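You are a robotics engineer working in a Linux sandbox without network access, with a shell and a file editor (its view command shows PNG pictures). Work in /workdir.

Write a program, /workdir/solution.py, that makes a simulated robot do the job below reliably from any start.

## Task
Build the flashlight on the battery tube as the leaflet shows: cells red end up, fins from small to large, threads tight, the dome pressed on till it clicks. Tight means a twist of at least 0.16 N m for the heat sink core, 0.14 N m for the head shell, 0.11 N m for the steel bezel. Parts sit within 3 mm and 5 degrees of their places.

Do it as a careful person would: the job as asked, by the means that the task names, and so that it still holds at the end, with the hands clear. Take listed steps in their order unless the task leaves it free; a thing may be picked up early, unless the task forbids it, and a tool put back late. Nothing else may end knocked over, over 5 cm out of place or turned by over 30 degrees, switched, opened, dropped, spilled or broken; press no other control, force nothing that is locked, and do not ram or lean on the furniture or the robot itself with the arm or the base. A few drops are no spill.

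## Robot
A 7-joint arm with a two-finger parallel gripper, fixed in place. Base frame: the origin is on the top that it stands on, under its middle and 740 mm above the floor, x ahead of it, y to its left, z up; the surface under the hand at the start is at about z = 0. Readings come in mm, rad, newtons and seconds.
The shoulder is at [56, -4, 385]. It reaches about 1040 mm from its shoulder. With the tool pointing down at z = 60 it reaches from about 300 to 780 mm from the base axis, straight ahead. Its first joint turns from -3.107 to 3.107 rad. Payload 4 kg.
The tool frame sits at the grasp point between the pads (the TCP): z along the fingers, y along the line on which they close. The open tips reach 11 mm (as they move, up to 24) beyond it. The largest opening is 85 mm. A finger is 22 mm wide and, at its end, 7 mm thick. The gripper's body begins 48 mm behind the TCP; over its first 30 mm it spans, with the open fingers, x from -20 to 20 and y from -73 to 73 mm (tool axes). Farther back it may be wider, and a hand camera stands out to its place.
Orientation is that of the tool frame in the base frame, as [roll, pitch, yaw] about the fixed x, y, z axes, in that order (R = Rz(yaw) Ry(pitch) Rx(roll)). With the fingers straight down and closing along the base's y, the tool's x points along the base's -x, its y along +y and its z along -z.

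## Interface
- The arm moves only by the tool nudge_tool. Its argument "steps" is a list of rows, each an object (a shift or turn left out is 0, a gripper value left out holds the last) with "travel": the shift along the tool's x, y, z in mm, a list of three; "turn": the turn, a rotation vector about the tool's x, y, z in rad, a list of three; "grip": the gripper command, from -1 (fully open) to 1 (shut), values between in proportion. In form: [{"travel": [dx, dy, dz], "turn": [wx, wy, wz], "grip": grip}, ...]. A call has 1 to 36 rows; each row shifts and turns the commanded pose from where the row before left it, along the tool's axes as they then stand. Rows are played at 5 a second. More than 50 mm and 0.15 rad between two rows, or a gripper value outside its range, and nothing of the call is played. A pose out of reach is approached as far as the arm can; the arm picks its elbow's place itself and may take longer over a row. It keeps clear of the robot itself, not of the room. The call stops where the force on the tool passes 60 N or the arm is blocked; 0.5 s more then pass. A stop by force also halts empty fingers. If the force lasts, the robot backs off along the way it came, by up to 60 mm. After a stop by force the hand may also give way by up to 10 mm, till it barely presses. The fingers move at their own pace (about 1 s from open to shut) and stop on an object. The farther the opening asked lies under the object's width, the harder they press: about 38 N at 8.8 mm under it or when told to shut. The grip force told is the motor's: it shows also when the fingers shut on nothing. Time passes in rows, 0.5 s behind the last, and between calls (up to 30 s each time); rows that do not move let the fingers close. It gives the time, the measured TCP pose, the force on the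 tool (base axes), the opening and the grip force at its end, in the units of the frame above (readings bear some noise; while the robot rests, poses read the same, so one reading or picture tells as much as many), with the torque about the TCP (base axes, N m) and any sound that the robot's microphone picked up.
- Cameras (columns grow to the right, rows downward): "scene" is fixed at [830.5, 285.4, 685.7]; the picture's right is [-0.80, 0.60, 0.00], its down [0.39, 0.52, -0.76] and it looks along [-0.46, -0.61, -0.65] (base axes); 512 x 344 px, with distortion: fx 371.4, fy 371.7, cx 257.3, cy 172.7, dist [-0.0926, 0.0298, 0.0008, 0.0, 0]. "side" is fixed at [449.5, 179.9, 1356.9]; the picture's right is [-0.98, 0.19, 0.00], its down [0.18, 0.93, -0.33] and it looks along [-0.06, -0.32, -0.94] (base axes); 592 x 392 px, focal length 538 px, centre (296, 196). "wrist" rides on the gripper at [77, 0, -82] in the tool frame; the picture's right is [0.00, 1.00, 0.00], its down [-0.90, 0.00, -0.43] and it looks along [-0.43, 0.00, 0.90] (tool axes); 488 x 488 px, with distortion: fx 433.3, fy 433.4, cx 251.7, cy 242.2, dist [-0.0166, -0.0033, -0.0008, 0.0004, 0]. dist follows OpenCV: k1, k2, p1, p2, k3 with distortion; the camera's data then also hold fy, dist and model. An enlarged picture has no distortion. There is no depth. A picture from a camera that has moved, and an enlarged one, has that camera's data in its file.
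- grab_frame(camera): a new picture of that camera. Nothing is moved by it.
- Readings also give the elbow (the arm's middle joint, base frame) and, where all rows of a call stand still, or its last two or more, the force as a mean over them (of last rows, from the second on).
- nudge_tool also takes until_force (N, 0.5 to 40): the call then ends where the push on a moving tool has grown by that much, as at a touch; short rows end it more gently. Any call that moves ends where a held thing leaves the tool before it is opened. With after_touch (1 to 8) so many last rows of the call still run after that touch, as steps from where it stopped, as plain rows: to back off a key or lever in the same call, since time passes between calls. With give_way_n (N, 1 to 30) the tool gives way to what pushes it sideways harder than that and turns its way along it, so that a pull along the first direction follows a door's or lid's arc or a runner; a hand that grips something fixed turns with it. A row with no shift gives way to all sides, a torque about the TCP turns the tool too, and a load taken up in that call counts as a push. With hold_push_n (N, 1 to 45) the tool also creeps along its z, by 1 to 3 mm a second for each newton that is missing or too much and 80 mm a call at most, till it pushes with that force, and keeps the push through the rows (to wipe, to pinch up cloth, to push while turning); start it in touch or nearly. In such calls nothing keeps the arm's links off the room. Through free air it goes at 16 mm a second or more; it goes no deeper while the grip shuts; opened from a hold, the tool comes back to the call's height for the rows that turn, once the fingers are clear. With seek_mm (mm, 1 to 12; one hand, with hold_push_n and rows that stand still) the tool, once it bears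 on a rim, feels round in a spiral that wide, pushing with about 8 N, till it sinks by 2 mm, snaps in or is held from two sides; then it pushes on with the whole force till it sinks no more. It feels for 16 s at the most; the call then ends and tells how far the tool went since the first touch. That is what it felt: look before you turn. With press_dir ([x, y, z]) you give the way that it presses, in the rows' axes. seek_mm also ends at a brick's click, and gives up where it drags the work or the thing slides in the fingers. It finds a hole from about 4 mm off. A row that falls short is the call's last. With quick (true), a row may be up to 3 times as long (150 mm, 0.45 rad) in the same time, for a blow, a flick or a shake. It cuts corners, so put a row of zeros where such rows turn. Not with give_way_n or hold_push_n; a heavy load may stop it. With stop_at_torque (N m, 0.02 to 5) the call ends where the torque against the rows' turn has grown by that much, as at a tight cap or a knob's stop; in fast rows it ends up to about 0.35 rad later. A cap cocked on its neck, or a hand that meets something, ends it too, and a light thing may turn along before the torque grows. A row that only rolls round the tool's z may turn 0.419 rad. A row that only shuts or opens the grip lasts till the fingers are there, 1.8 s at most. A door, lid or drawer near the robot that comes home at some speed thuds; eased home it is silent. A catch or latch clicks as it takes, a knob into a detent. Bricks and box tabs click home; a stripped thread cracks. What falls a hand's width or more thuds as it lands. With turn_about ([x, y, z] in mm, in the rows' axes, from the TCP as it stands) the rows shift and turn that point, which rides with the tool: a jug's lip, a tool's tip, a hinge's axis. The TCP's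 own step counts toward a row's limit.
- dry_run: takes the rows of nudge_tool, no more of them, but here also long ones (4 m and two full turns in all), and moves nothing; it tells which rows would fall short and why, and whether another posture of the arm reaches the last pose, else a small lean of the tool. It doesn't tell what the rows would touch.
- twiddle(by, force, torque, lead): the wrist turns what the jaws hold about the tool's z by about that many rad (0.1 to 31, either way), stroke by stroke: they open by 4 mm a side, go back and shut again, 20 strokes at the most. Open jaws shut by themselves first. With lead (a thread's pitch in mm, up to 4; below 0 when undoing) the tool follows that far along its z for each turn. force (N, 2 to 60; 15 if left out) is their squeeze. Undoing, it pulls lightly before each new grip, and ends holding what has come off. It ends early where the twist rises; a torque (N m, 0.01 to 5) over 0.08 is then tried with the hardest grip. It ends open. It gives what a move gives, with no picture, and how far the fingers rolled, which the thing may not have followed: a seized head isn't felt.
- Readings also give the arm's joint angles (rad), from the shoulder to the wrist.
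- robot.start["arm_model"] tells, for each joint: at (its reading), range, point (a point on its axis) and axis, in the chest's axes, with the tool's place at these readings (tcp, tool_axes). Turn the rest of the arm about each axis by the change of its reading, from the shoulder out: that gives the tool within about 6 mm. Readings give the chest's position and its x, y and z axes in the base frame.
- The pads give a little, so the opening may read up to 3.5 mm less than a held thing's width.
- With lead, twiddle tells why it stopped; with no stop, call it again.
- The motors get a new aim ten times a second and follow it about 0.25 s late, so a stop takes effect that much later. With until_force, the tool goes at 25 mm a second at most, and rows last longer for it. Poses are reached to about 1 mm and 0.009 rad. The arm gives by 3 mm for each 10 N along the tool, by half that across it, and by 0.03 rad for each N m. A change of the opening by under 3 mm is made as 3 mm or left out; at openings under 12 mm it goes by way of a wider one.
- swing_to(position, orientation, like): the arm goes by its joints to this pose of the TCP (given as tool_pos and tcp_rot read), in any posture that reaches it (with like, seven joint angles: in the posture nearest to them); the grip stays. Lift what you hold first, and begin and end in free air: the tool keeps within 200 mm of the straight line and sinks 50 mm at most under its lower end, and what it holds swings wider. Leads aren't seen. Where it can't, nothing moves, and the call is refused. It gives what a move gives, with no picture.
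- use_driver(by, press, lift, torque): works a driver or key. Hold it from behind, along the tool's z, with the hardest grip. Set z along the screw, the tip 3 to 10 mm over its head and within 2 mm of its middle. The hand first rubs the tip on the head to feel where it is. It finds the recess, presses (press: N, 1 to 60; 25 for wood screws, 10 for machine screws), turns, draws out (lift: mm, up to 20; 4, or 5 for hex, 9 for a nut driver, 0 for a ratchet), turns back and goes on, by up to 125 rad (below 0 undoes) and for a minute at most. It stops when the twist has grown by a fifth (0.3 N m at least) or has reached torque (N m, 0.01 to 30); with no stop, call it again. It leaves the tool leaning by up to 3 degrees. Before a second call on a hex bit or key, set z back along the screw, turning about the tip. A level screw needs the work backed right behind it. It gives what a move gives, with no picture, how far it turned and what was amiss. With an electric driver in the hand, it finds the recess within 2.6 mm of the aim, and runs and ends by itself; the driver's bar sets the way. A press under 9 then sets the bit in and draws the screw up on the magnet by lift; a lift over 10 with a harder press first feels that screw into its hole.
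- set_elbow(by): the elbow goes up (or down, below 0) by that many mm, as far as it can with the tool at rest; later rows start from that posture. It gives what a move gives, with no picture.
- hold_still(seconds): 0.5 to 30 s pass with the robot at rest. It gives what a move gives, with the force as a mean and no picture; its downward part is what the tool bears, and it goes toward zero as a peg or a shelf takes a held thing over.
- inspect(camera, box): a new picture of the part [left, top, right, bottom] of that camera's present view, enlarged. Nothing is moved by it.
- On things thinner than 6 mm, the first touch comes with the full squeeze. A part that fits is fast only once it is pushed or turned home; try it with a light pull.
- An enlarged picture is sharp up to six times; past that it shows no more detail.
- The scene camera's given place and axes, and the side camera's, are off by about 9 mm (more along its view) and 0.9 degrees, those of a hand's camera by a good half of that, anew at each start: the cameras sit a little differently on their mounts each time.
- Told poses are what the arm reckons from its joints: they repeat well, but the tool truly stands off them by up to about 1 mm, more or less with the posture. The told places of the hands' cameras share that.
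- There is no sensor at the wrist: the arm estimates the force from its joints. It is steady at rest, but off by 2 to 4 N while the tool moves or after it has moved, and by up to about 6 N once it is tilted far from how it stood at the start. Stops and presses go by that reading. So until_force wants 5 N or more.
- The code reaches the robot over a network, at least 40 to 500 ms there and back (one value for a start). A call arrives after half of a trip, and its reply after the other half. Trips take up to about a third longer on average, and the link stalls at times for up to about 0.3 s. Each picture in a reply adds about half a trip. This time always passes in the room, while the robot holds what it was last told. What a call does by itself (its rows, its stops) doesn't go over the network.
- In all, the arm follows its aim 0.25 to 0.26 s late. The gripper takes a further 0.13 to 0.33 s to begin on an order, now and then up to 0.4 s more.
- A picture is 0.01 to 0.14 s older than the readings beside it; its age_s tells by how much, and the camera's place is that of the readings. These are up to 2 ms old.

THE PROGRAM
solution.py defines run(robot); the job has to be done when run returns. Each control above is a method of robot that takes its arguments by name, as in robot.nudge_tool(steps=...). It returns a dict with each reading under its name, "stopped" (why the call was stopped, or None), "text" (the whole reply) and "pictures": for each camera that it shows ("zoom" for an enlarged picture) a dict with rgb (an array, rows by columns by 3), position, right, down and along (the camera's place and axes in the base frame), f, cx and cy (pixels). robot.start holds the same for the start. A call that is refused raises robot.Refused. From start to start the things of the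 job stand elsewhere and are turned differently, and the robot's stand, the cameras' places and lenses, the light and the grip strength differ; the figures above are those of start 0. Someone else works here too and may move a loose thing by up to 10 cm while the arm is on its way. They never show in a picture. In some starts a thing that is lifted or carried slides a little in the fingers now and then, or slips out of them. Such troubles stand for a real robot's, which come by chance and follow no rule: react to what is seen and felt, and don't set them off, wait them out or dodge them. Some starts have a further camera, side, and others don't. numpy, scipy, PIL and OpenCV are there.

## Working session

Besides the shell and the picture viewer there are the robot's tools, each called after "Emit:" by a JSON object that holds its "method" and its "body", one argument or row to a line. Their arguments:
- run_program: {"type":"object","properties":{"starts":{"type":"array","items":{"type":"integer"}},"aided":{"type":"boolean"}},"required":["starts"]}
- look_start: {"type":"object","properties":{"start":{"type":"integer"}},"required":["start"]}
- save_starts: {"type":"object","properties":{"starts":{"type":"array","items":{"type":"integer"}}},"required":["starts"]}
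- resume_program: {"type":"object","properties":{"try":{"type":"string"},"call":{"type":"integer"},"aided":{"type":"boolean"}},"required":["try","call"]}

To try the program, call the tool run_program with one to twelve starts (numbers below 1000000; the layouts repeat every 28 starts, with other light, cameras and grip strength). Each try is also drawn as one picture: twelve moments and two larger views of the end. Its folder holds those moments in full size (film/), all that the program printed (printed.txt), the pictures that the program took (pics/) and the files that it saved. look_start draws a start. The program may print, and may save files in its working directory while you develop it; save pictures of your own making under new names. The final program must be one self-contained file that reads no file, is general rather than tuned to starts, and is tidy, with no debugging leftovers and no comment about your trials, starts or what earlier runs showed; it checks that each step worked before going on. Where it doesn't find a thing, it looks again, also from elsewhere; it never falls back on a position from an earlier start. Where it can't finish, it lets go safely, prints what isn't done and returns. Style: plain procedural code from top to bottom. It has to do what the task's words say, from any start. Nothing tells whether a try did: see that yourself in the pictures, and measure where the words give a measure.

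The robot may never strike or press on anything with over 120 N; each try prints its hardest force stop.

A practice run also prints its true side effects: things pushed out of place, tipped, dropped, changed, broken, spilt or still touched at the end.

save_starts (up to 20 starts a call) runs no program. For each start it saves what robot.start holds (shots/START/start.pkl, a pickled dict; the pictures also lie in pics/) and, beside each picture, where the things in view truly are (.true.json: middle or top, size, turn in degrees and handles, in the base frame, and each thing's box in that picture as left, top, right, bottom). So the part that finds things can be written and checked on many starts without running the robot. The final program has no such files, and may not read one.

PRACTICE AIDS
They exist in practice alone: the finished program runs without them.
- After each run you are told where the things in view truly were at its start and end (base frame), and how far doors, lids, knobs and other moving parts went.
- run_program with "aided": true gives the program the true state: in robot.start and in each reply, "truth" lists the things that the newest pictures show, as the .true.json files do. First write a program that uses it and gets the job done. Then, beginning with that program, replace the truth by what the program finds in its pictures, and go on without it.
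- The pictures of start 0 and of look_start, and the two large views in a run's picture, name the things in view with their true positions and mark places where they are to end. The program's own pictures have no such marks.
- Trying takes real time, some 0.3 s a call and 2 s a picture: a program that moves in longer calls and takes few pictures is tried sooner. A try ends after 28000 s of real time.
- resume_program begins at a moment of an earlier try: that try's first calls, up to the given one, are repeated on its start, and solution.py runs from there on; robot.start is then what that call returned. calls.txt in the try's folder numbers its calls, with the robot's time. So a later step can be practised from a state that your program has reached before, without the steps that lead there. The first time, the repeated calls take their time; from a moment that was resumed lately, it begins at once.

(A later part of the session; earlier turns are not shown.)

```bash
cd /workdir; cat src/10* src/12* src/20*
```

```text
"""Build the finned flashlight on its battery tube.

The wrist camera is first calibrated on the screws of the tube's base plate, then the bench is
surveyed. Every part is a solid of revolution, so one outline per part serves to find it, to measure
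it in the fingers and to check its seat. Units are mm, rad and N; a part's pose is the middle of its
underside and its axis, a tool pose is the TCP and a rotation matrix.
"""
from types import SimpleNamespace

import cv2
import numpy as np
from scipy.optimize import least_squares
from scipy.spatial.transform import Rotation

UP = np.array([0.0, 0.0, 1.0])
DOWNWARD = np.diag([-1.0, 1.0, -1.0])

# The arm and its hand.
SHOULDER = np.array([60.0, 0.0, 384.7])
UPPER_ARM, FOREARM, HAND = 420.8, 314.3, 309.5
JOINT_LOW = np.array([-3.05, -2.19, -3.05, 0.04, -3.05, -2.04, -3.05])
JOINT_HIGH = np.array([3.05, 2.19, 3.05, 2.53, 3.05, 2.04, 3.05])
CAMERA_PLACE = np.array([77.0, 0.0, -82.0])
CAMERA_AXES = Rotation.from_euler("zy", [90, -25.5], degrees=True).as_matrix()
WIDE_OPEN = 85.0
TIP_REACH = ([0, 10, 21, 32.5, 42.3, 53.2, 64.4, 74.5, 85], [23.8, 24.2, 24.1, 23.3, 22.2, 20.5, 17.8, 15, 11])

# The tube on its base plate; heights are over the bench.
SCREWS = np.array([[43, 39, 10], [-43, 39, 10], [-43, -39, 10], [43, -39, 10.0]])
POCKET_RADIUS, POCKET_FLOOR, TUBE_TOP = 11.5, 16.0, 85.3
MAT_TOP, LEAFLET_SLOPE = 6.0, 2.5
TUBE_ON_BENCH, BACK_WALL, SIDE_WALL = np.array([-18.0, 59.0, 0.0]), -348.0, -620.0
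PEDESTAL = np.array([[x, y, 25.0] for x in (-115, 125) for y in (-115, 115)])

# Colours as log(red / green), log(blue / green) and log(brightness / the bench's): low and high limits.
PAINTS = {
    "wood": ((0.03, -0.37, -1.1), (0.17, -0.12, 0.6)),
    "mat": ((-0.5, 0.04, -1.6), (-0.2, 0.22, 0.3)),
    "yellow": ((-0.05, -2.5, -1.3), (0.45, -0.38, 0.9)),
    "red": ((0.34, -0.55, -1.5), (2.0, 0.2, 0.6)),
    "copper": ((0.19, -0.7, -1.3), (0.8, -0.14, 0.9)),
    "green": ((-1.8, -1.5, -1.6), (-0.13, -0.12, 0.6)),
    "blue": ((-1.4, 0.28, -1.8), (-0.2, 1.4, 0.4)),
    "white": ((-0.13, -0.13, -0.25), (0.07, 0.08, 1.0)),
    "grey": ((-0.22, -0.12, -1.0), (0.07, 0.11, 0.4)),
    "metal": ((-0.2, -0.15, -1.0), (0.12, 0.15, 1.2)),
    "black": ((-0.26, -0.15, -4.0), (0.15, 0.3, -0.5)),
}

# Outlines as (radius, height, paint of the face that follows), from the underside outward, up and back.
# A paint that ends in "~" marks a corner that shows no edge.
OUTLINES = {
    "tube": [(0, 10, "~"), (25.3, 10, "black~"), (25.3, 76.2, ""), (23.8, 76.6, "metal"), (23.7, 84, ""), (23, 85, ""),
             (21.9, 85, ""), (21.7, 16, "~"), (0, 16, "")],
    "cell": [(0, 0, ""), (9.2, 0.2, "yellow"), (9.2, 53.1, "red"), (9.2, 58.8, "yellow"), (9.2, 64.3, "yellow"),
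             (7.6, 65, "red"), (3.4, 65, ""), (0, 65, "")],
    "board": [(0, 0, ""), (20.6, 0, ""), (20.6, 2, "~"), (20.3, 2.2, "yellow"), (18, 2.2, "green"), (9.6, 2.2, "~"),
              (9.6, 12.5, "black"), (3, 12.5, "~"), (2.7, 14, "yellow"), (0, 14, "")],
    "core": [(0, 9.2, ""), (24.1, 9.2, "black"), (24, 0, "black"), (27, 0.2, "black"), (27, 12.4, "black~"), (26.5, 13, "black"),
             (17, 13, "metal"), (17, 64, ""), (16.3, 64.3, "metal~"), (16.3, 70.9, ""), (14.3, 71, ""), (13.4, 70, "~"), (13.4, 66.7, ""),
             (0, 66.7, "")],
    "dimmer": [(17.6, 0.5, "blue"), (25.7, 0, "blue"), (25.8, 9, "blue"), (24.8, 10, "blue"), (18.4, 10, "blue"), (17.6, 9, "blue")],
    "spacer": [(17.7, 0, "black"), (22, 0.6, "black"), (22, 4.3, "black"), (21.4, 5, "black~"), (18.2, 5, "~"), (17.6, 4.3, "black")],
    "small fin": [(17.5, 0.9, "copper~"), (23.4, 0, ""), (23.4, 7.8, "copper"), (18.4, 8, ""), (17.5, 7.1, "")],
    "medium fin": [(17.5, 0.9, "copper~"), (26.1, 0, ""), (26.1, 7.8, "copper"), (18.4, 8, ""), (17.5, 7.1, "")],
    "large fin": [(17.5, 0.9, "copper~"), (28.9, 0, ""), (28.9, 7.8, "copper"), (18.4, 8, ""), (17.5, 7.1, "")],
    "pill": [(0, 0, "yellow"), (13, 0.7, "yellow"), (13, 9.3, ""), (11.5, 11, "white"), (2.4, 11, "~"), (1.6, 14, "yellow~"),
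             (0, 14.5, "")],
    "centring ring": [(4, 0, "white~"), (8, 0.6, "grey"), (8, 4.1, ""), (7.2, 5, "white"), (4.8, 5, ""), (3.9, 4.1, "")],
    "shell": [(17.3, 0.7, "black"), (23.6, 0.5, "black"), (23.6, 8, "black~"), (28.7, 22, "black~"), (28.6, 30, "black"),
              (26.6, 30, "metal"), (26.6, 37.2, ""), (25.5, 38.2, ""), (24.6, 38, "black"), (24.6, 24, "black~"), (17.3, 9, "black~")],
    "reflector": [(8.7, 0.6, ""), (12, 0.3, ""), (23.9, 20.2, ""), (23.8, 32.3, ""), (22.6, 32.3, ""), (8.7, 5.3, "")],
    "gasket": [(21.4, 3.3, "green~"), (24.4, 3, "green~"), (24.4, 0, "green~"), (26.2, 0, "green"), (26.2, 7.8, "green"),
               (24.4, 7.5, "green"), (24.6, 4.5, "green"), (21.4, 4.7, "")],
    "lens": [(0, 0, ""), (23.3, 0.5, ""), (23.6, 6, ""), (0, 11, "")],
    "lens on stand": [(0, -7.5, ""), (17.8, -7.5, ""), (17.8, -0.1, "grey"), (0, -0.1, ""), (0, 0, ""), (23.3, 0.5, ""),
                      (23.6, 6, "mat"), (20, 6, "~"), (0, 11, "")],
    "bezel": [(27, 0.3, "metal"), (29.6, 0.3, ""), (29.6, 27.9, ""), (27.6, 30, "metal"), (22.2, 30, ""), (21.4, 29.1, ""),
              (21.4, 24.3, ""), (27, 24.3, "~")],
    "dome": [(0, 0, "white"), (21.5, 0.5, "grey"), (21.5, 5.5, "~"), (24, 5.5, "grey"), (23.9, 22.3, "white~"), (22.5, 26, "white~"),
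             (19.8, 28.7, "white~"), (15, 30.3, "white~"), (0, 33, "")],
}

# The parts in the leaflet's order.
ORDER = ["cell", "cell", "cell", "board", "core", "dimmer", "spacer", "small fin", "spacer", "medium fin", "spacer",
         "large fin", "pill", "centring ring", "shell", "reflector", "gasket", "lens", "bezel", "dome"]
STANDS = {"spacer": 14, "small fin": 14, "medium fin": 14, "large fin": 14, "centring ring": 14, "gasket": 11, "lens": 14}
SEARCH_ORDER = [("board", "dimmer", "gasket", "small fin", "medium fin", "large fin", "spacer"),
                ("cell", "pill", "core", "shell", "reflector", "bezel", "dome", "lens"), ("centring ring",)]

# Per part: its width between the pads, the fingertips' height over its underside, and how far under its width they shut.
GRIPS = {"cell": (18.4, 57, 9), "board": (19.2, 5.5, 9), "core": (34, 40, 9), "dimmer": (51.6, 2, 9), "spacer": (44, 0.7, 9),
         "small fin": (46.8, 1.5, 9), "medium fin": (52.2, 1.5, 9), "large fin": (57.8, 1.5, 9), "pill": (26, 4.5, 9),
         "centring ring": (16, 0.8, 4), "shell": (57.4, 15, 9), "reflector": (47.8, 24, 5), "gasket": (7.7, 1.8, 7.7),
         "gasket on stand": (52.4, -3.8, 1.4), "lens": (47.2, 1.2, 9), "bezel": (59.2, 8, 9), "dome": (48, 10, 5)}
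HOVER, SLANT = 60.0, 0.27

# Heights of each part's underside: seated, where it first meets the work, and where the hand can lower it no further.
SEATS = {"cell": (16, 85.3, 31.5), "board": (81, 85.3, 81), "core": (76.6, 85.3, 81.9), "dimmer": (89.6, 147.6, 89.6),
         "spacer": (99.6, 147.6, 99.6), "small fin": (104.6, 147.6, 104.6), "medium fin": (117.6, 147.6, 117.6),
         "large fin": (130.6, 147.6, 130.6), "pill": (143.2, 147.6, 143.2), "centring ring": (154.2, 157.7, 154.2),
         "shell": (139.4, 159, 144.7), "reflector": (154.1, 177.6, 154.1), "gasket": (183.1, 186.4, 184.4),
         "lens": (187.8, 191.1, 189.9), "bezel": (170, 199.4, 175.1), "dome": (194.6, 200, 195.9)}
THREADS = {"core": 0.16, "shell": 0.14, "bezel": 0.11}


# ---------------------------------------------------------------- geometry

def unit(vector):
    return np.asarray(vector, float) / np.linalg.norm(vector)


def turned(rotation_vector):
    return Rotation.from_rotvec(rotation_vector).as_matrix()


def about_y(angle):
    return turned([0, angle, 0])


def about_z(angle):
    return turned([0, 0, angle])


def angle_between(a, b):
    return float(np.arccos(np.clip(np.dot(a, b), -1, 1)))


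def frame_of(axis):
    """The rotation that takes the vertical to this axis by the shortest way."""
    hinge = np.cross(UP, axis)
    if np.linalg.norm(hinge) < 1e-9:
        return np.eye(3) if axis[2] > 0 else DOWNWARD
    return turned(unit(hinge) * angle_between(UP, axis))


def tip_reach(opening):
    return float(np.interp(opening, *TIP_REACH))


def joints_for(pos, rot, margin=0.05):
    """Joint angles for a tool pose with the elbow straight up, or None if it is out of reach."""
    wrist = pos - HAND * rot[:, 2] - SHOULDER
    cosine = (wrist @ wrist - UPPER_ARM ** 2 - FOREARM ** 2) / (2 * UPPER_ARM * FOREARM)
    if cosine > 0.975:
        return None
    q1, q4 = np.arctan2(wrist[1], wrist[0]), np.arccos(max(cosine, -1))
    q2 = np.arctan2(np.hypot(*wrist[:2]), wrist[2]) - np.arctan2(FOREARM * np.sin(q4), UPPER_ARM + FOREARM * np.cos(q4))
    rest = (about_z(q1) @ about_y(q2 + q4)).T @ rot @ np.diag([-1, -1, 1])
    side = 1 if rest[0, 2] >= 0 else -1
    q5 = -np.arctan2(side * rest[1, 2], side * rest[0, 2])
    q6 = side * np.arccos(np.clip(rest[2, 2], -1, 1))
    q7 = -np.arctan2(side * rest[2, 1], -side * rest[2, 0])
    joints = np.array([q1, q2, 0, q4, q5, q6, q7])
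    return joints if np.all(joints > JOINT_LOW + margin) and np.all(joints < JOINT_HIGH - margin) else None


def pose_for(joints):
    upper = about_z(joints[0]) @ about_y(joints[1])
    fore = upper @ about_z(-joints[2]) @ about_y(joints[3])
    rot = fore @ about_z(-joints[4]) @ about_y(joints[5]) @ about_z(-joints[6]) @ np.diag([-1, -1, 1])
    return SHOULDER + UPPER_ARM * upper[:, 2] + FOREARM * fore[:, 2] + HAND * rot[:, 2], rot


# ---------------------------------------------------------------- moving the arm

def heed(job, reply):
    """Take over the readings of a reply."""
    job.pos = np.array(reply["tool_pos"])
    job.rot = Rotation.from_euler("xyz", reply["tcp_rot"]).as_matrix()
    job.joints = np.array(reply["joint angles"])
    job.opening = reply["gripper_width"]
    job.heard += " ".join(line for line in reply["text"].splitlines() if line.startswith("heard"))
    return reply


def lose_aim(job):
    """After a stop the commanded pose is known only roughly, from where the tool stands."""
    job.aim, job.aim_known = (job.pos, job.rot), False


def grip_value(opening):
    return float(np.clip(1 - 2 * opening / WIDE_OPEN, -1, 1))


def between(start, end, step=45.0, turn=0.14):
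    """Poses on the straight way from start (left out) to end."""
    spin = Rotation.from_matrix(start[1].T @ end[1]).as_rotvec()
    count = int(max(1, np.ceil(np.linalg.norm(end[0] - start[0]) / step), np.ceil(np.linalg.norm(spin) / turn)))
    return [(start[0] + (end[0] - start[0]) * share, start[1] @ turned(spin * share))
            for share in np.arange(1, count + 1) / count]


def follow(job, poses, opening=None, **options):
    """Run through the poses, one row each, till the end or a stop."""
    for first in range(0, len(poses), 36):
        rows = []
        for pos, rot in poses[first:first + 36]:
            rows.append({"travel": (job.aim[1].T @ (pos - job.aim[0])).round(4).tolist(),
                         "turn": Rotation.from_matrix(job.aim[1].T @ rot).as_rotvec().round(6).tolist()})
            job.aim = (pos, rot)
        if opening is not None:
            rows[0]["grip"] = grip_value(opening)
        reply = heed(job, job.robot.nudge_tool(steps=rows, **options))
        if reply["stopped"] or np.linalg.norm(job.pos - job.aim[0]) > 15:
            lose_aim(job)
            break
    return reply


def shift(job, offset, step=45.0, **options):
    return follow(job, between(job.aim, (job.aim[0] + offset, job.aim[1]), step), **options)


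def set_jaws(job, opening):
    return heed(job, job.robot.nudge_tool(steps=[{"grip": grip_value(opening)}]))


def reset_posture(job, slack):
    """Bring the elbow up with the tool in place, which also makes the commanded pose known again."""
    pos, rot = job.aim
    joints = joints_for(pos, rot, 0)
    drift = 0 if joints is None else np.abs(joints - job.joints).max()
    if joints is None or drift < slack and (job.aim_known or slack > 0.3):
        return
    rise = max(60 * drift - headroom(job, joint_way(job.joints, joints)), 0)
    trace("posture", job.aim_known, job.joints - joints, round(rise)) if drift > 0.7 or rise else None
    if rise and (drift < 0.5 or joints_for(pos + rise * UP, rot, 0) is None or shift(job, rise * UP)["stopped"]):
        return
    try:
        reply = job.robot.swing_to(position=job.aim[0].tolist(), like=joints_for(*job.aim, 0).tolist(),
                                   orientation=Rotation.from_matrix(rot).as_euler("xyz").tolist())
        job.aim_known = True
        if heed(job, reply)["stopped"]:
            lose_aim(job)
    except job.robot.Refused:
        heed(job, job.robot.set_elbow(by=300))
    if rise:
        shift(job, -rise * UP)


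def joint_way(start, goal):
    count = int(np.abs(goal - start).max() / 0.03) + 2
    return [pose_for(start + (goal - start) * share) for share in np.linspace(0, 1, count)]


def plan_way(job, pos, rot):
    """How far to rise here and at the goal so that the way between passes over everything, and that way."""
    ends = [{lift: joints_for(p + lift * UP, r, 0) for lift in range(0, 331, 30)} for p, r in (job.aim, (pos, rot))]
    ends[0] = {lift: joints for lift, joints in ends[0].items() if joints is not None} or {0: job.joints}
    best = (-np.inf, 0, 0, [(pos, rot)])
    for rise, fall in sorted(((a, b) for a in ends[0] for b in ends[1] if ends[1][b] is not None), key=sum):
        way = joint_way(ends[0][rise], ends[1][fall])
        room = headroom(job, way[::2], best[0])
        if room > best[0]:
            best = (room, rise, fall, way)
        if room > 25:
            break
    return best[1:]


def as_rows(start, way):
    """Poses along a finely sampled way, one for each row."""
    poses = [start]
    for pose, following in zip(way, way[1:] + [None]):
        if following is None or len(between(poses[-1], following)) > 1:
            poses += between(poses[-1], pose)
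    return poses[1:]


def travel(job, pos, rot, opening=None):
    """Go to a pose over everything that is in the way: up, across and down.

    The arm lets its elbow sink as the hand turns, so the way is taken in short legs.
    """
    if joints_for(pos, rot, 0) is None:
        return False
    if opening is not None and abs(opening - job.opening) > 3:
        set_jaws(job, opening)
    rise, fall, way = plan_way(job, pos, rot)
    if rise and shift(job, rise * UP)["stopped"]:
        return False
    reset_posture(job, 0.7)
    poses = as_rows(job.aim, way)
    for leg in np.array_split(np.arange(len(poses)), 1 + len(poses) // 11):
        if follow(job, [poses[index] for index in leg])["stopped"] or np.linalg.norm(job.pos - poses[leg[-1]][0]) > 15:
            trace("fell short", job.pos, poses[leg[-1]][0], job.joints, joints_for(*poses[leg[-1]], 0))
            return False
        reset_posture(job, 0.4 if leg[-1] < len(poses) - 1 else 0.15)
    if fall:
        shift(job, -fall * UP)
    return np.linalg.norm(job.pos - pos) < 15
```

```bash
cd /workdir; cat src/30* src/40* src/45*
```

```text
# ---------------------------------------------------------------- pictures

def as_view(picture):
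    """A picture as a pinhole view: eye, axes (right, down, along) and lens matrix."""
    lens = np.array([[picture["f"], 0, picture["cx"]], [0, picture.get("fy", picture["f"]), picture["cy"]], [0, 0, 1]])
    rgb = np.ascontiguousarray(picture["rgb"])
    if picture.get("dist") is not None:
        rgb = cv2.undistort(rgb, lens, np.array(picture["dist"], float))
    left, _, right = np.linalg.svd(np.stack([picture["right"], picture["down"], picture["along"]], 1))
    told = (np.array(picture["position"], float), left @ right)
    return SimpleNamespace(rgb=rgb, lens=lens, told=told, eye=told[0], axes=told[1], tool=None, maps={})


def forget_maps(views):
    for view in views:
        view.maps.clear()


def remount(told, error):
    """A camera's true place and axes, from the told ones and the error of its mount."""
    return told[0] + told[1] @ error[:3], told[1] @ turned(error[3:6])


def project(view, points):
    local = (points - view.eye) @ view.axes @ view.lens.T
    return local[..., :2] / np.maximum(local[..., 2:], 1)


def ray_to_level(view, pixel, z):
    ray = view.axes @ np.linalg.solve(view.lens, [pixel[0], pixel[1], 1])
    return view.eye + ray * (z - view.eye[2]) / ray[2]


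def sheet(centre, yaw, half_size, grain):
    """A level raster round a centre; its matrix takes (column, row, 1) to base x, y."""
    count = (2 * np.array(half_size) / grain).astype(int) + 1
    steps = about_z(yaw)[:2, :2] * grain
    return SimpleNamespace(size=tuple(count.tolist()), grain=grain,
                           matrix=np.column_stack([steps, centre[:2] - steps @ (count - 1) / 2]))


def on_sheet(raster, points):
    return (points[..., :2] - raster.matrix[:, 2]) @ raster.matrix[:, :2] / raster.grain ** 2


def off_sheet(raster, cells):
    return np.asarray(cells, float) @ raster.matrix[:, :2].T + raster.matrix[:, 2]


def flatten(view, image, raster, z):
    """An image of this view, laid out on the raster at height z."""
    plane = np.vstack([raster.matrix, [0, 0, z]]) - np.outer(view.eye, [0, 0, 1])
    return cv2.warpPerspective(image, view.lens @ view.axes.T @ plane, raster.size,
                               flags=cv2.INTER_LINEAR | cv2.WARP_INVERSE_MAP)


def eye_offset(job):
    """The camera's told place lies off the told TCP by a steady shift in the base frame."""
    return np.median(job.eye_offsets, 0)


def look(job, point=None, span=None):
    """A wrist picture, enlarged to show span mm round the point if one is given."""
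    size = job.camera.rgb.shape[0]
    middle, half = np.full(2, size / 2), size / 2 - 1
    if point is not None:
        eye, axes = remount((job.pos + job.rot @ CAMERA_PLACE, job.rot @ CAMERA_AXES), job.mount_error)
        local = job.camera.lens @ axes.T @ (point - eye)
        half = np.clip(span / 2 * job.camera.lens[0, 0] / local[2], size / 12, half)
        middle = np.clip(local[:2] / local[2], half, size - half)
    left, top, side = int(middle[0] - half), int(middle[1] - half), int(2 * half)
    view = as_view(job.robot.inspect(camera="wrist", box=[left, top, left + side, top + side])["pictures"]["zoom"])
    rot = view.told[1] @ CAMERA_AXES.T
    job.eye_offsets.append(view.told[0] - rot @ CAMERA_PLACE - job.pos)
    view.eye, view.axes = remount(view.told, job.mount_error)
    view.eye = view.eye - eye_offset(job)
    view.tool = (view.told[0] - eye_offset(job) - rot @ CAMERA_PLACE, rot)
    view.opening, view.balance = job.opening, job.balance
    return view


def camera_pose(job, point, distance, rot):
    """The tool pose with this rotation whose camera looks at the point from that far."""
    return point - rot @ (CAMERA_PLACE + distance * CAMERA_AXES[:, 2]), rot


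def clear_of_base(job, pos, rot):
    return all(np.linalg.norm((p - SHOULDER)[:2]) > 185 for p in (pos, pos + rot @ CAMERA_PLACE))


def viewpoints(job, point, distance, slants=(0, 0.17, 0.32, 0.47, 0.62, 0.8)):
    """Poses that look at the point, the steepest and nearest first."""
    straight_down = DOWNWARD @ about_y(-np.arcsin(CAMERA_AXES[0, 2]))
    for slant in slants:
        choices = []
        for bearing in np.arange(0, 6.28, np.pi / 6) if slant else [0]:
            for spin in np.arange(0, 6.28, np.pi / 6):
                pose = camera_pose(job, point, distance, about_z(bearing) @ about_y(slant) @ about_z(spin) @ straight_down)
                joints = joints_for(*pose, 0.12)
                if joints is not None and clear_of_base(job, *pose) and headroom(job, [pose]) > 20:
                    choices.append((np.abs(joints - job.joints).sum() + 0.5 * abs(joints[6]), pose))
        yield from (pose for _, pose in sorted(choices, key=lambda choice: choice[0])[:2])


def look_from_above(job, point, distance, span=None, **options):
    for pose in viewpoints(job, point, distance, **options):
        if travel(job, *pose, WIDE_OPEN):
            return look(job, point if span else None, span)
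    return None


# ---------------------------------------------------------------- measuring a part in pictures

def make_shape(outline, clear):
    """Sample points of a solid of revolution: on its edges, on its painted faces, and its section."""
    corners = np.array([corner[:2] for corner in outline], float)
    shape = SimpleNamespace(radius=corners[:, 0].max(), height=corners[:, 1].max(), corners=corners, flanks=[], paints=[])
    shape.section = np.zeros((int(shape.height * 5) + 8, int(shape.radius * 5) + 5), np.uint8)
    cv2.fillPoly(shape.section, [(corners * 5 + [0, 3]).round().astype(np.int32)], int(not clear))
    shape.section = cv2.erode(shape.section, np.ones((3, 3)))
    sides = np.roll(corners, -1, 0) - corners
    normals = sides[:, ::-1] * [1, -1] / np.linalg.norm(sides, axis=1, keepdims=True)
    edges, faces = [], [np.zeros((0, 3))]
    for index, (r, h, paint) in enumerate(outline):
        if r > 0:
            edges += [(*point, *normals[index - 1], *normals[index], "~" not in paint) for point in ring(r, h, int(24 + 2 * r))]
        length = np.linalg.norm(sides[index])
        rungs = corners[index] + np.outer((np.arange(int(length / 2) + 1) + 0.5) / (int(length / 2) + 1), sides[index])
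        if normals[index, 0] > 0.3 and length > 1.9:
            shape.flanks += [(*rung, *normals[index]) for rung in rungs]
        for rung in rungs[len(rungs) // 4 % 2::2] if paint.strip("~") else []:
            faces.append(ring(*rung, int(6 + rung[0] * min(length, 4) / 4)))
            shape.paints += [paint.strip("~")] * len(faces[-1])
    shape.edges, shape.faces = np.array(edges), np.vstack(faces)
    shape.flanks, shape.paints = np.array(shape.flanks), np.array(shape.paints, str)
    return shape


def ring(r, h, count):
    angles = np.arange(count) * 2 * np.pi / count + h
    return np.stack([r * np.cos(angles), r * np.sin(angles), np.full(count, float(h))], 1)


SHAPES = {name: make_shape(outline, "lens" in name) for name, outline in OUTLINES.items()}


def hull_points(shape, pose):
    local = np.vstack([ring(r, h, 12) for r, h in shape.corners])
    return pose[0] + local @ frame_of(pose[1]).T


def hidden_by(shape, pose, points, eye):
    """Which points this solid hides from the eye."""
    frame = frame_of(pose[1])
    local, eye = ((points - pose[0]) @ frame).astype(np.float32), (eye - pose[0]) @ frame
    rays = (eye - local) / np.linalg.norm(eye - local, axis=1, keepdims=True)
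    near = np.maximum(np.linalg.norm(local - [0, 0, shape.height / 2], axis=1) - np.hypot(shape.radius, shape.height / 2), 0)
    steps = near[:, None] + np.arange(0.7, np.hypot(2 * shape.radius, shape.height), 0.8)
    x, y, z = (local[:, i, None] + steps * rays[:, i, None] for i in range(3))
    return cv2.remap(shape.section, (np.hypot(x, y) * 5).astype(np.float32), (z * 5 + 3).astype(np.float32), cv2.INTER_NEAREST).any(1)


def finger_mask(view):
    if "fingers" not in view.maps:
        mask = view.maps["fingers"] = np.zeros(view.rgb.shape[:2], np.uint8)
        half, tip = view.opening / 2, tip_reach(view.opening)
        for side in (1, -1):
            corners = np.array([(x * a, side * (half + y), tip + z) for a in (1, -1) for x, y, z in
                                ((13, -1.5, 2), (13, 9, 2), (13, 16, -9), (16, -1.5, -45), (20, 36, -55))])
            pixels = project(view, view.tool[0] + corners @ view.tool[1].T)
            cv2.fillConvexPoly(mask, cv2.convexHull(pixels.round().astype(np.int32)), 1)
    return view.maps["fingers"]


def in_sight(view, points, solids):
    """Which points lie in the picture, hidden neither by the fingers nor by the solids."""
    pixels = project(view, points)
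    seen = ((pixels > 3) & (pixels < view.rgb.shape[0] - 4)).all(1)
    if view.tool:
        column, row = np.clip(pixels, 0, view.rgb.shape[0] - 1).astype(int).T
        seen &= (finger_mask(view)[row, column] == 0) | (np.abs((points - view.tool[0]) @ view.tool[1][:, 1]) < view.opening / 2 - 1)
    for shape, pose in solids:
        if seen.any():
            seen[seen] = ~hidden_by(shape, pose, points[seen], view.eye)
    return seen


def contour(view, shape, pose, solids):
    """The visible edge and silhouette points of a part, with their tangents."""
    frame = frame_of(pose[1])
    eye = (view.eye - pose[0]) @ frame
    corners, normals, sharp = shape.edges[:, :3], shape.edges[:, 3:7], shape.edges[:, 7] > 0
    outward = corners * [1, 1, 0] / np.hypot(*corners.T[:2])[:, None]
    facing = normals[:, ::2] * ((eye - corners) * outward).sum(1)[:, None] + normals[:, 1::2] * (eye - corners)[:, 2:]
    shows = (facing.max(1) > 0) & (sharp | (facing.min(1) < 0))
    points, tangents = [corners[shows]], [np.cross(UP, outward[shows])]
    r, h, normal_r, normal_h = shape.flanks.T
    cosine = (normal_r * r - normal_h * (eye[2] - h)) / (normal_r * np.hypot(*eye[:2]) + 1e-9)
    for side in (1, -1):
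        angle = np.arctan2(eye[1], eye[0]) + side * np.arccos(np.clip(cosine, -1, 1))
        points.append(np.stack([r * np.cos(angle), r * np.sin(angle), h], 1)[np.abs(cosine) < 1])
        tangents.append(np.stack([-normal_h * np.cos(angle), -normal_h * np.sin(angle), normal_r], 1)[np.abs(cosine) < 1])
    points, tangents = pose[0] + np.vstack(points) @ frame.T, np.vstack(tangents) @ frame.T
    seen = in_sight(view, points, [(shape, pose), *solids])
    return points[seen], tangents[seen]


def colours(view):
    """The three colour values that PAINTS speaks of, as three images."""
    if "colours" not in view.maps:
        red, green, blue = np.moveaxis(np.log(cv2.GaussianBlur(view.rgb.astype(np.float32), (0, 0), 0.7) + 6), -1, 0)
        values = np.float32([red - green - view.balance[0], blue - green - view.balance[1], (red + green + blue) / 3])
        samples = values[:, ::4, ::4].reshape(3, -1).T
        bench = np.concatenate([samples[((samples > PAINTS[name][0]) & (samples < PAINTS[name][1]))[:, :2].all(1), 2] + darker
                                for name, darker in (("wood", 0), ("mat", 0.28))])
        values[2] -= np.percentile(bench, 65) if len(bench) > 700 else np.log(175)
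        view.maps["colours"] = values
    return view.maps["colours"]


def paint_map(view, paint, window=np.s_[:, :]):
    """How well each pixel in the window matches a paint, from 0 to 1."""
    inside = [np.minimum(values[window] - low, high - values[window]) / softness
              for values, low, high, softness in zip(colours(view), *PAINTS[paint], (0.08, 0.08, 0.25))]
    return np.clip(np.min(inside, 0) + 0.5, 0, 1)


def edge_field(rgb):
    """Thin edges as vectors at twice the angle of their normal, at most 1 long."""
    smooth = cv2.GaussianBlur(np.sqrt(rgb.astype(np.float32) + 4), (0, 0), 1.0)
    gx, gy = cv2.Sobel(smooth, -1, 1, 0), cv2.Sobel(smooth, -1, 0, 1)
    field = np.dstack([(gx * gx - gy * gy).sum(-1), 2 * (gx * gy).sum(-1)])
    power = np.hypot(field[..., 0], field[..., 1]) + 1e-9
    angle = np.arctan2(field[..., 1], field[..., 0]) / 2
    y, x = np.indices(power.shape, np.float32)
    ridge = np.ones(power.shape, bool)
    for side in (1, -1):
        ridge &= power >= cv2.remap(power, x + side * np.cos(angle), y + side * np.sin(angle), cv2.INTER_LINEAR)
    strength = np.sqrt(power)
    noise = max(np.percentile(strength, 35), 0.12)
    return field * (ridge * np.clip((strength / noise - 2) / 4, 0, 1) / power)[..., None].astype(np.float32)


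def edge_map(view, blur, window=np.s_[:, :]):
    if "edges" not in view.maps:
        view.maps["edges"] = edge_field(view.rgb)
    return cv2.GaussianBlur(view.maps["edges"][window], (0, 0), blur) * np.float32(2.4 * blur)


def pixels_per_mm(view, point):
    return view.lens[0, 0] / max((point - view.eye) @ view.axes[:, 2], 1)


def pixel_motion(view, points, pivot, moves):
    """The pixels of points and how each of the six moves (a shift and a turn about the pivot) displaces them."""
    pixels = project(view, points)
    shifted = points[None] + 0.01 * (moves[:, None, :3] + np.cross(moves[:, None, 3:], points - pivot))
    return pixels.astype(np.float32), ((project(view, shifted) - pixels) * 100).astype(np.float32)


def probes_for(view, shape, pose, solids, pivot, moves, blur_mm):
    """The edge and paint probes of one view, and what its edges tell about the six moves."""
    blur = max(blur_mm * pixels_per_mm(view, pivot), 0.8)
    points, tangents = contour(view, shape, pose, solids)
    if len(points) < 12:
        return [], np.zeros((6, 6))
    pixels, motion = pixel_motion(view, points, pivot, moves)
    corner = np.float32(np.maximum(pixels.min(0) - 9 * blur - 5, 0).round())
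    (left, top), (right, bottom) = corner.astype(int), (pixels.max(0) + 9 * blur + 5).astype(int)
    window = np.s_[top:bottom, left:right]
    along = project(view, points + 0.01 * tangents) - project(view, points)
    normal = np.arctan2(along[:, 1], along[:, 0]) + np.pi / 2
    probes = [(edge_map(view, blur, window), pixels - corner, motion, np.float32([np.cos(2 * normal), np.sin(2 * normal)]).T)]
    across = (motion * np.stack([np.cos(normal), np.sin(normal)], 1)).sum(-1) / blur
    faces = pose[0] + shape.faces @ frame_of(pose[1]).T
    seen = in_sight(view, faces, [(shape, pose), *solids])
    for paint in sorted(set(shape.paints[seen])):
        pixels, motion = pixel_motion(view, faces[seen & (shape.paints == paint)], pivot, moves)
        image = cv2.GaussianBlur(paint_map(view, paint, window), (0, 0), blur if blur_mm > 0.5 else 0.3)
        probes.append((image, pixels - corner, motion, None))
    return probes, across @ across.T / len(points)


def rate(probes, trials):
    """For each trial move the mean match of the edges and of the paint."""
    sums, counts = np.zeros((2, len(trials))), np.zeros((2, 1))
    for image, pixels, motion, normals in probes:
        spots = pixels + (trials.astype(np.float32) @ motion.reshape(6, -1)).reshape(len(trials), -1, 2)
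        values = cv2.remap(image, spots, None, cv2.INTER_LINEAR)
        if normals is not None:
            x, y = values[..., 0], values[..., 1]
            values = np.tanh(1.5 * np.maximum(2 * (x * normals[:, 0] + y * normals[:, 1]) - np.sqrt(x * x + y * y), 0))
        sums[int(normals is None)] += values.sum(1)
        counts[int(normals is None)] += len(pixels)
    return np.where(counts > 0, sums / np.maximum(counts, 1), sums[0] / max(counts[0, 0], 1))


def fit_pose(shape, pose, views, spread, frame=np.eye(3), solids=(), finest=0.2):
    """Fit a part to the pictures from a pose that is good to about spread (three shifts and turns in frame).

    Gives the pose and how well its edges and its paint match, each from 0 to 1.
    """
    random = np.random.default_rng(0)
    spread, drift = np.array(spread, float), np.zeros(6)
    blur_mm = max(0.6 * max(np.median(spread[:3]), np.median(spread[3:]) * shape.radius / 2), 2 * finest)
    first = True
    while True:
        pivot = pose[0] + pose[1] * shape.height * 0.7
        moves = np.kron(np.eye(2), frame.T) * spread[:, None]
        moves[:, 3:] -= np.outer(moves[:, 3:] @ pose[1], pose[1])
        looks = [probes_for(view, shape, pose, solids, pivot, moves, blur_mm) for view in views]
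        probes = [probe for found, _ in looks for probe in found]
        if not probes:
            return SimpleNamespace(pose=pose, edges=0.0, paint=0.0)
        whiten = np.linalg.cholesky(np.linalg.inv(sum(known for _, known in looks) / len(looks) * 2 + np.eye(6)))
        best = np.zeros(6)
        for count, size in ((120, 2.0), (40, 1.0), (30, 0.6), (30, 0.3)) if first else ((30, 1.0), (30, 0.6), (30, 0.35), (30, 0.2)):
            noise = random.standard_normal((count, 6)) @ whiten.T * size
            trials = best + np.vstack([noise, -noise])
            edges, paint = rate(probes, trials)
            merit = edges + min(0.5, blur_mm ** 2) * paint - 0.004 * ((drift + trials) ** 2).sum(1)
            best = trials[np.argsort(-merit)[:3 if count > 50 else 10]].mean(0)
        drift, first = drift + best, False
        step = best @ moves
        pose = (pivot + step[:3] + turned(step[3:]) @ (pose[0] - pivot), turned(step[3:]) @ pose[1])
        if blur_mm <= finest:
            edges, paint = rate(probes, best[None])[:, 0]
            return SimpleNamespace(pose=pose, edges=edges, paint=paint)
        blur_mm = max(blur_mm / 1.7, finest)


# ---------------------------------------------------------------- keeping clear of things

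def box_points(x, y, z, pitch):
    """Points on the faces of a box and of its mirror image across the plane y = 0."""
    ticks = [np.linspace(low, high, int((high - low) / pitch) + 2) for low, high in (x, y, z)]
    points = np.stack(np.meshgrid(*ticks), -1).reshape(-1, 3)
    points = points[(np.isclose(points, points.min(0)) | np.isclose(points, points.max(0))).any(1)]
    return np.vstack([points, points * [1, -1, 1]])


def finger_points(opening, pitch=4):
    half, tip = opening / 2, tip_reach(opening)
    return np.vstack([box_points((-11, 11), (half, half + 7), (tip - 10, tip), pitch),
                      box_points((-11, 11), (half, half + 14), (tip - 42, tip - 10), 2 * pitch)])


def hand_points(opening):
    half, tip = opening / 2, tip_reach(opening)
    return np.vstack([box_points((-16, 16), (half, half + 32), (tip - 62, tip - 42), 14),
                      box_points((-20, 20), (0, 73), (-100, -48), 16),
                      box_points((65, 102), (0, 15), (-105, -64), 16),
                      box_points((35, 80), (0, 48), (-170, -105), 25),
                      box_points((-55, 45), (0, 45), (-355, -85), 30)])


def height_over(job, heights, points):
    """How far each point is above a height map of the bench."""
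    cells = np.clip(on_sheet(job.ground, points).round().astype(int), 0, np.array(job.ground.size) - 1)
    return points[..., 2] - heights[cells[..., 1], cells[..., 0]]


def headroom(job, poses, floor=-np.inf):
    """The least room under the hand and what it holds in these poses; gives up once it is under floor."""
    points = np.vstack([finger_points(job.opening, 12), hand_points(job.opening)])
    if job.held:
        points = np.vstack([points, hull_points(job.held.shape, job.held.in_hand)])
    least = np.inf
    for pos, rot in poses:
        least = min(least, height_over(job, job.skyline, pos + points @ rot.T).min())
        if least < floor:
            break
    return least


def map_bench(job, views):
    """Height maps of the bench: floor has the mats and the plate, clutter whatever else stands out, bulk its large areas."""
    def votes(images, z):
        hits = sum(flatten(view, image * (1 - finger_mask(view)), job.ground, z) for view, image in zip(views, images))
        return hits, sum(flatten(view, np.float32(1 - finger_mask(view)), job.ground, z) for view in views)

    mats = [paint_map(view, "mat") for view in views]
    hits, seen = votes(mats, MAT_TOP)
    mask = cv2.morphologyEx(np.uint8(hits > 0.5 * seen + 0.1), cv2.MORPH_OPEN, np.ones((3, 3)))
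    job.floor = np.zeros(mask.shape, np.float32)
    for rim in cv2.findContours(mask, cv2.RETR_EXTERNAL, cv2.CHAIN_APPROX_SIMPLE)[0]:
        if cv2.contourArea(rim) * job.ground.grain ** 2 > 15000:
            cv2.fillConvexPoly(job.floor, cv2.boxPoints(cv2.minAreaRect(rim)).round().astype(np.int32), MAT_TOP)
    raise_to(job, job.floor, job.tube + SCREWS * [1.19, 1.21, 1] @ about_z(job.plate_yaw).T)
    raise_to(job, job.floor, job.tube + ring(39, 24, 24))
    raise_to(job, job.floor, PEDESTAL)

    hits, seen = votes([np.maximum(mat, paint_map(view, "wood")) ** 3 for view, mat in zip(views, mats)], 4)
    covered = cv2.morphologyEx(np.uint8(hits <= 0.5 * seen), cv2.MORPH_CLOSE, np.ones((3, 3)))
    job.bulk = cv2.morphologyEx(covered, cv2.MORPH_OPEN, np.ones((60, 60))) * 999.0
    job.clutter = cv2.morphologyEx(covered, cv2.MORPH_OPEN, np.ones((4, 4))) * np.float32(22)
    back = job.ground.size[1] // 2 - 30
    leaning = np.cumsum(job.bulk[back::-1] > 0, 0) * LEAFLET_SLOPE * job.ground.grain
    job.clutter[back::-1] = np.where(leaning > 0, np.minimum(leaning, 320), job.clutter[back::-1])
    raise_to(job, job.clutter, job.tube + ring(70, 0, 16), erase=True)


def raise_to(job, heights, points, margin=0, erase=False):
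    """Raise a height map to the top of these points all over their outline; or clear it there."""
    outline = cv2.convexHull(on_sheet(job.ground, points).round().astype(np.int32))
    mask = cv2.fillConvexPoly(np.zeros(heights.shape, np.uint8), outline, 1)
    if margin:
        cv2.polylines(mask, [outline], True, 1, int(2 * margin / job.ground.grain))
    heights[mask > 0] = 0 if erase else np.maximum(heights[mask > 0], points[:, 2].max())


def widened(job, heights, margin):
    size = 2 * int(margin / job.ground.grain) + 1
    return cv2.dilate(heights, cv2.getStructuringElement(cv2.MORPH_ELLIPSE, (size, size)))


def known_heights(job, without=None):
    """The floor with the walls, the robot's own column and all the known parts but one."""
    heights = np.maximum(job.floor, job.walls)
    raise_to(job, heights, SHOULDER + ring(60, 60, 16))
    for item in job.loose + job.built:
        if item is not without and item is not job.held:
            raise_to(job, heights, hull_points(item.shape, item.pose))
    return heights


def update_skyline(job):
    heights = np.maximum(known_heights(job), np.maximum(job.clutter, 75 * (job.clutter > 0)))
    job.skyline = widened(job, heights, 16)
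```

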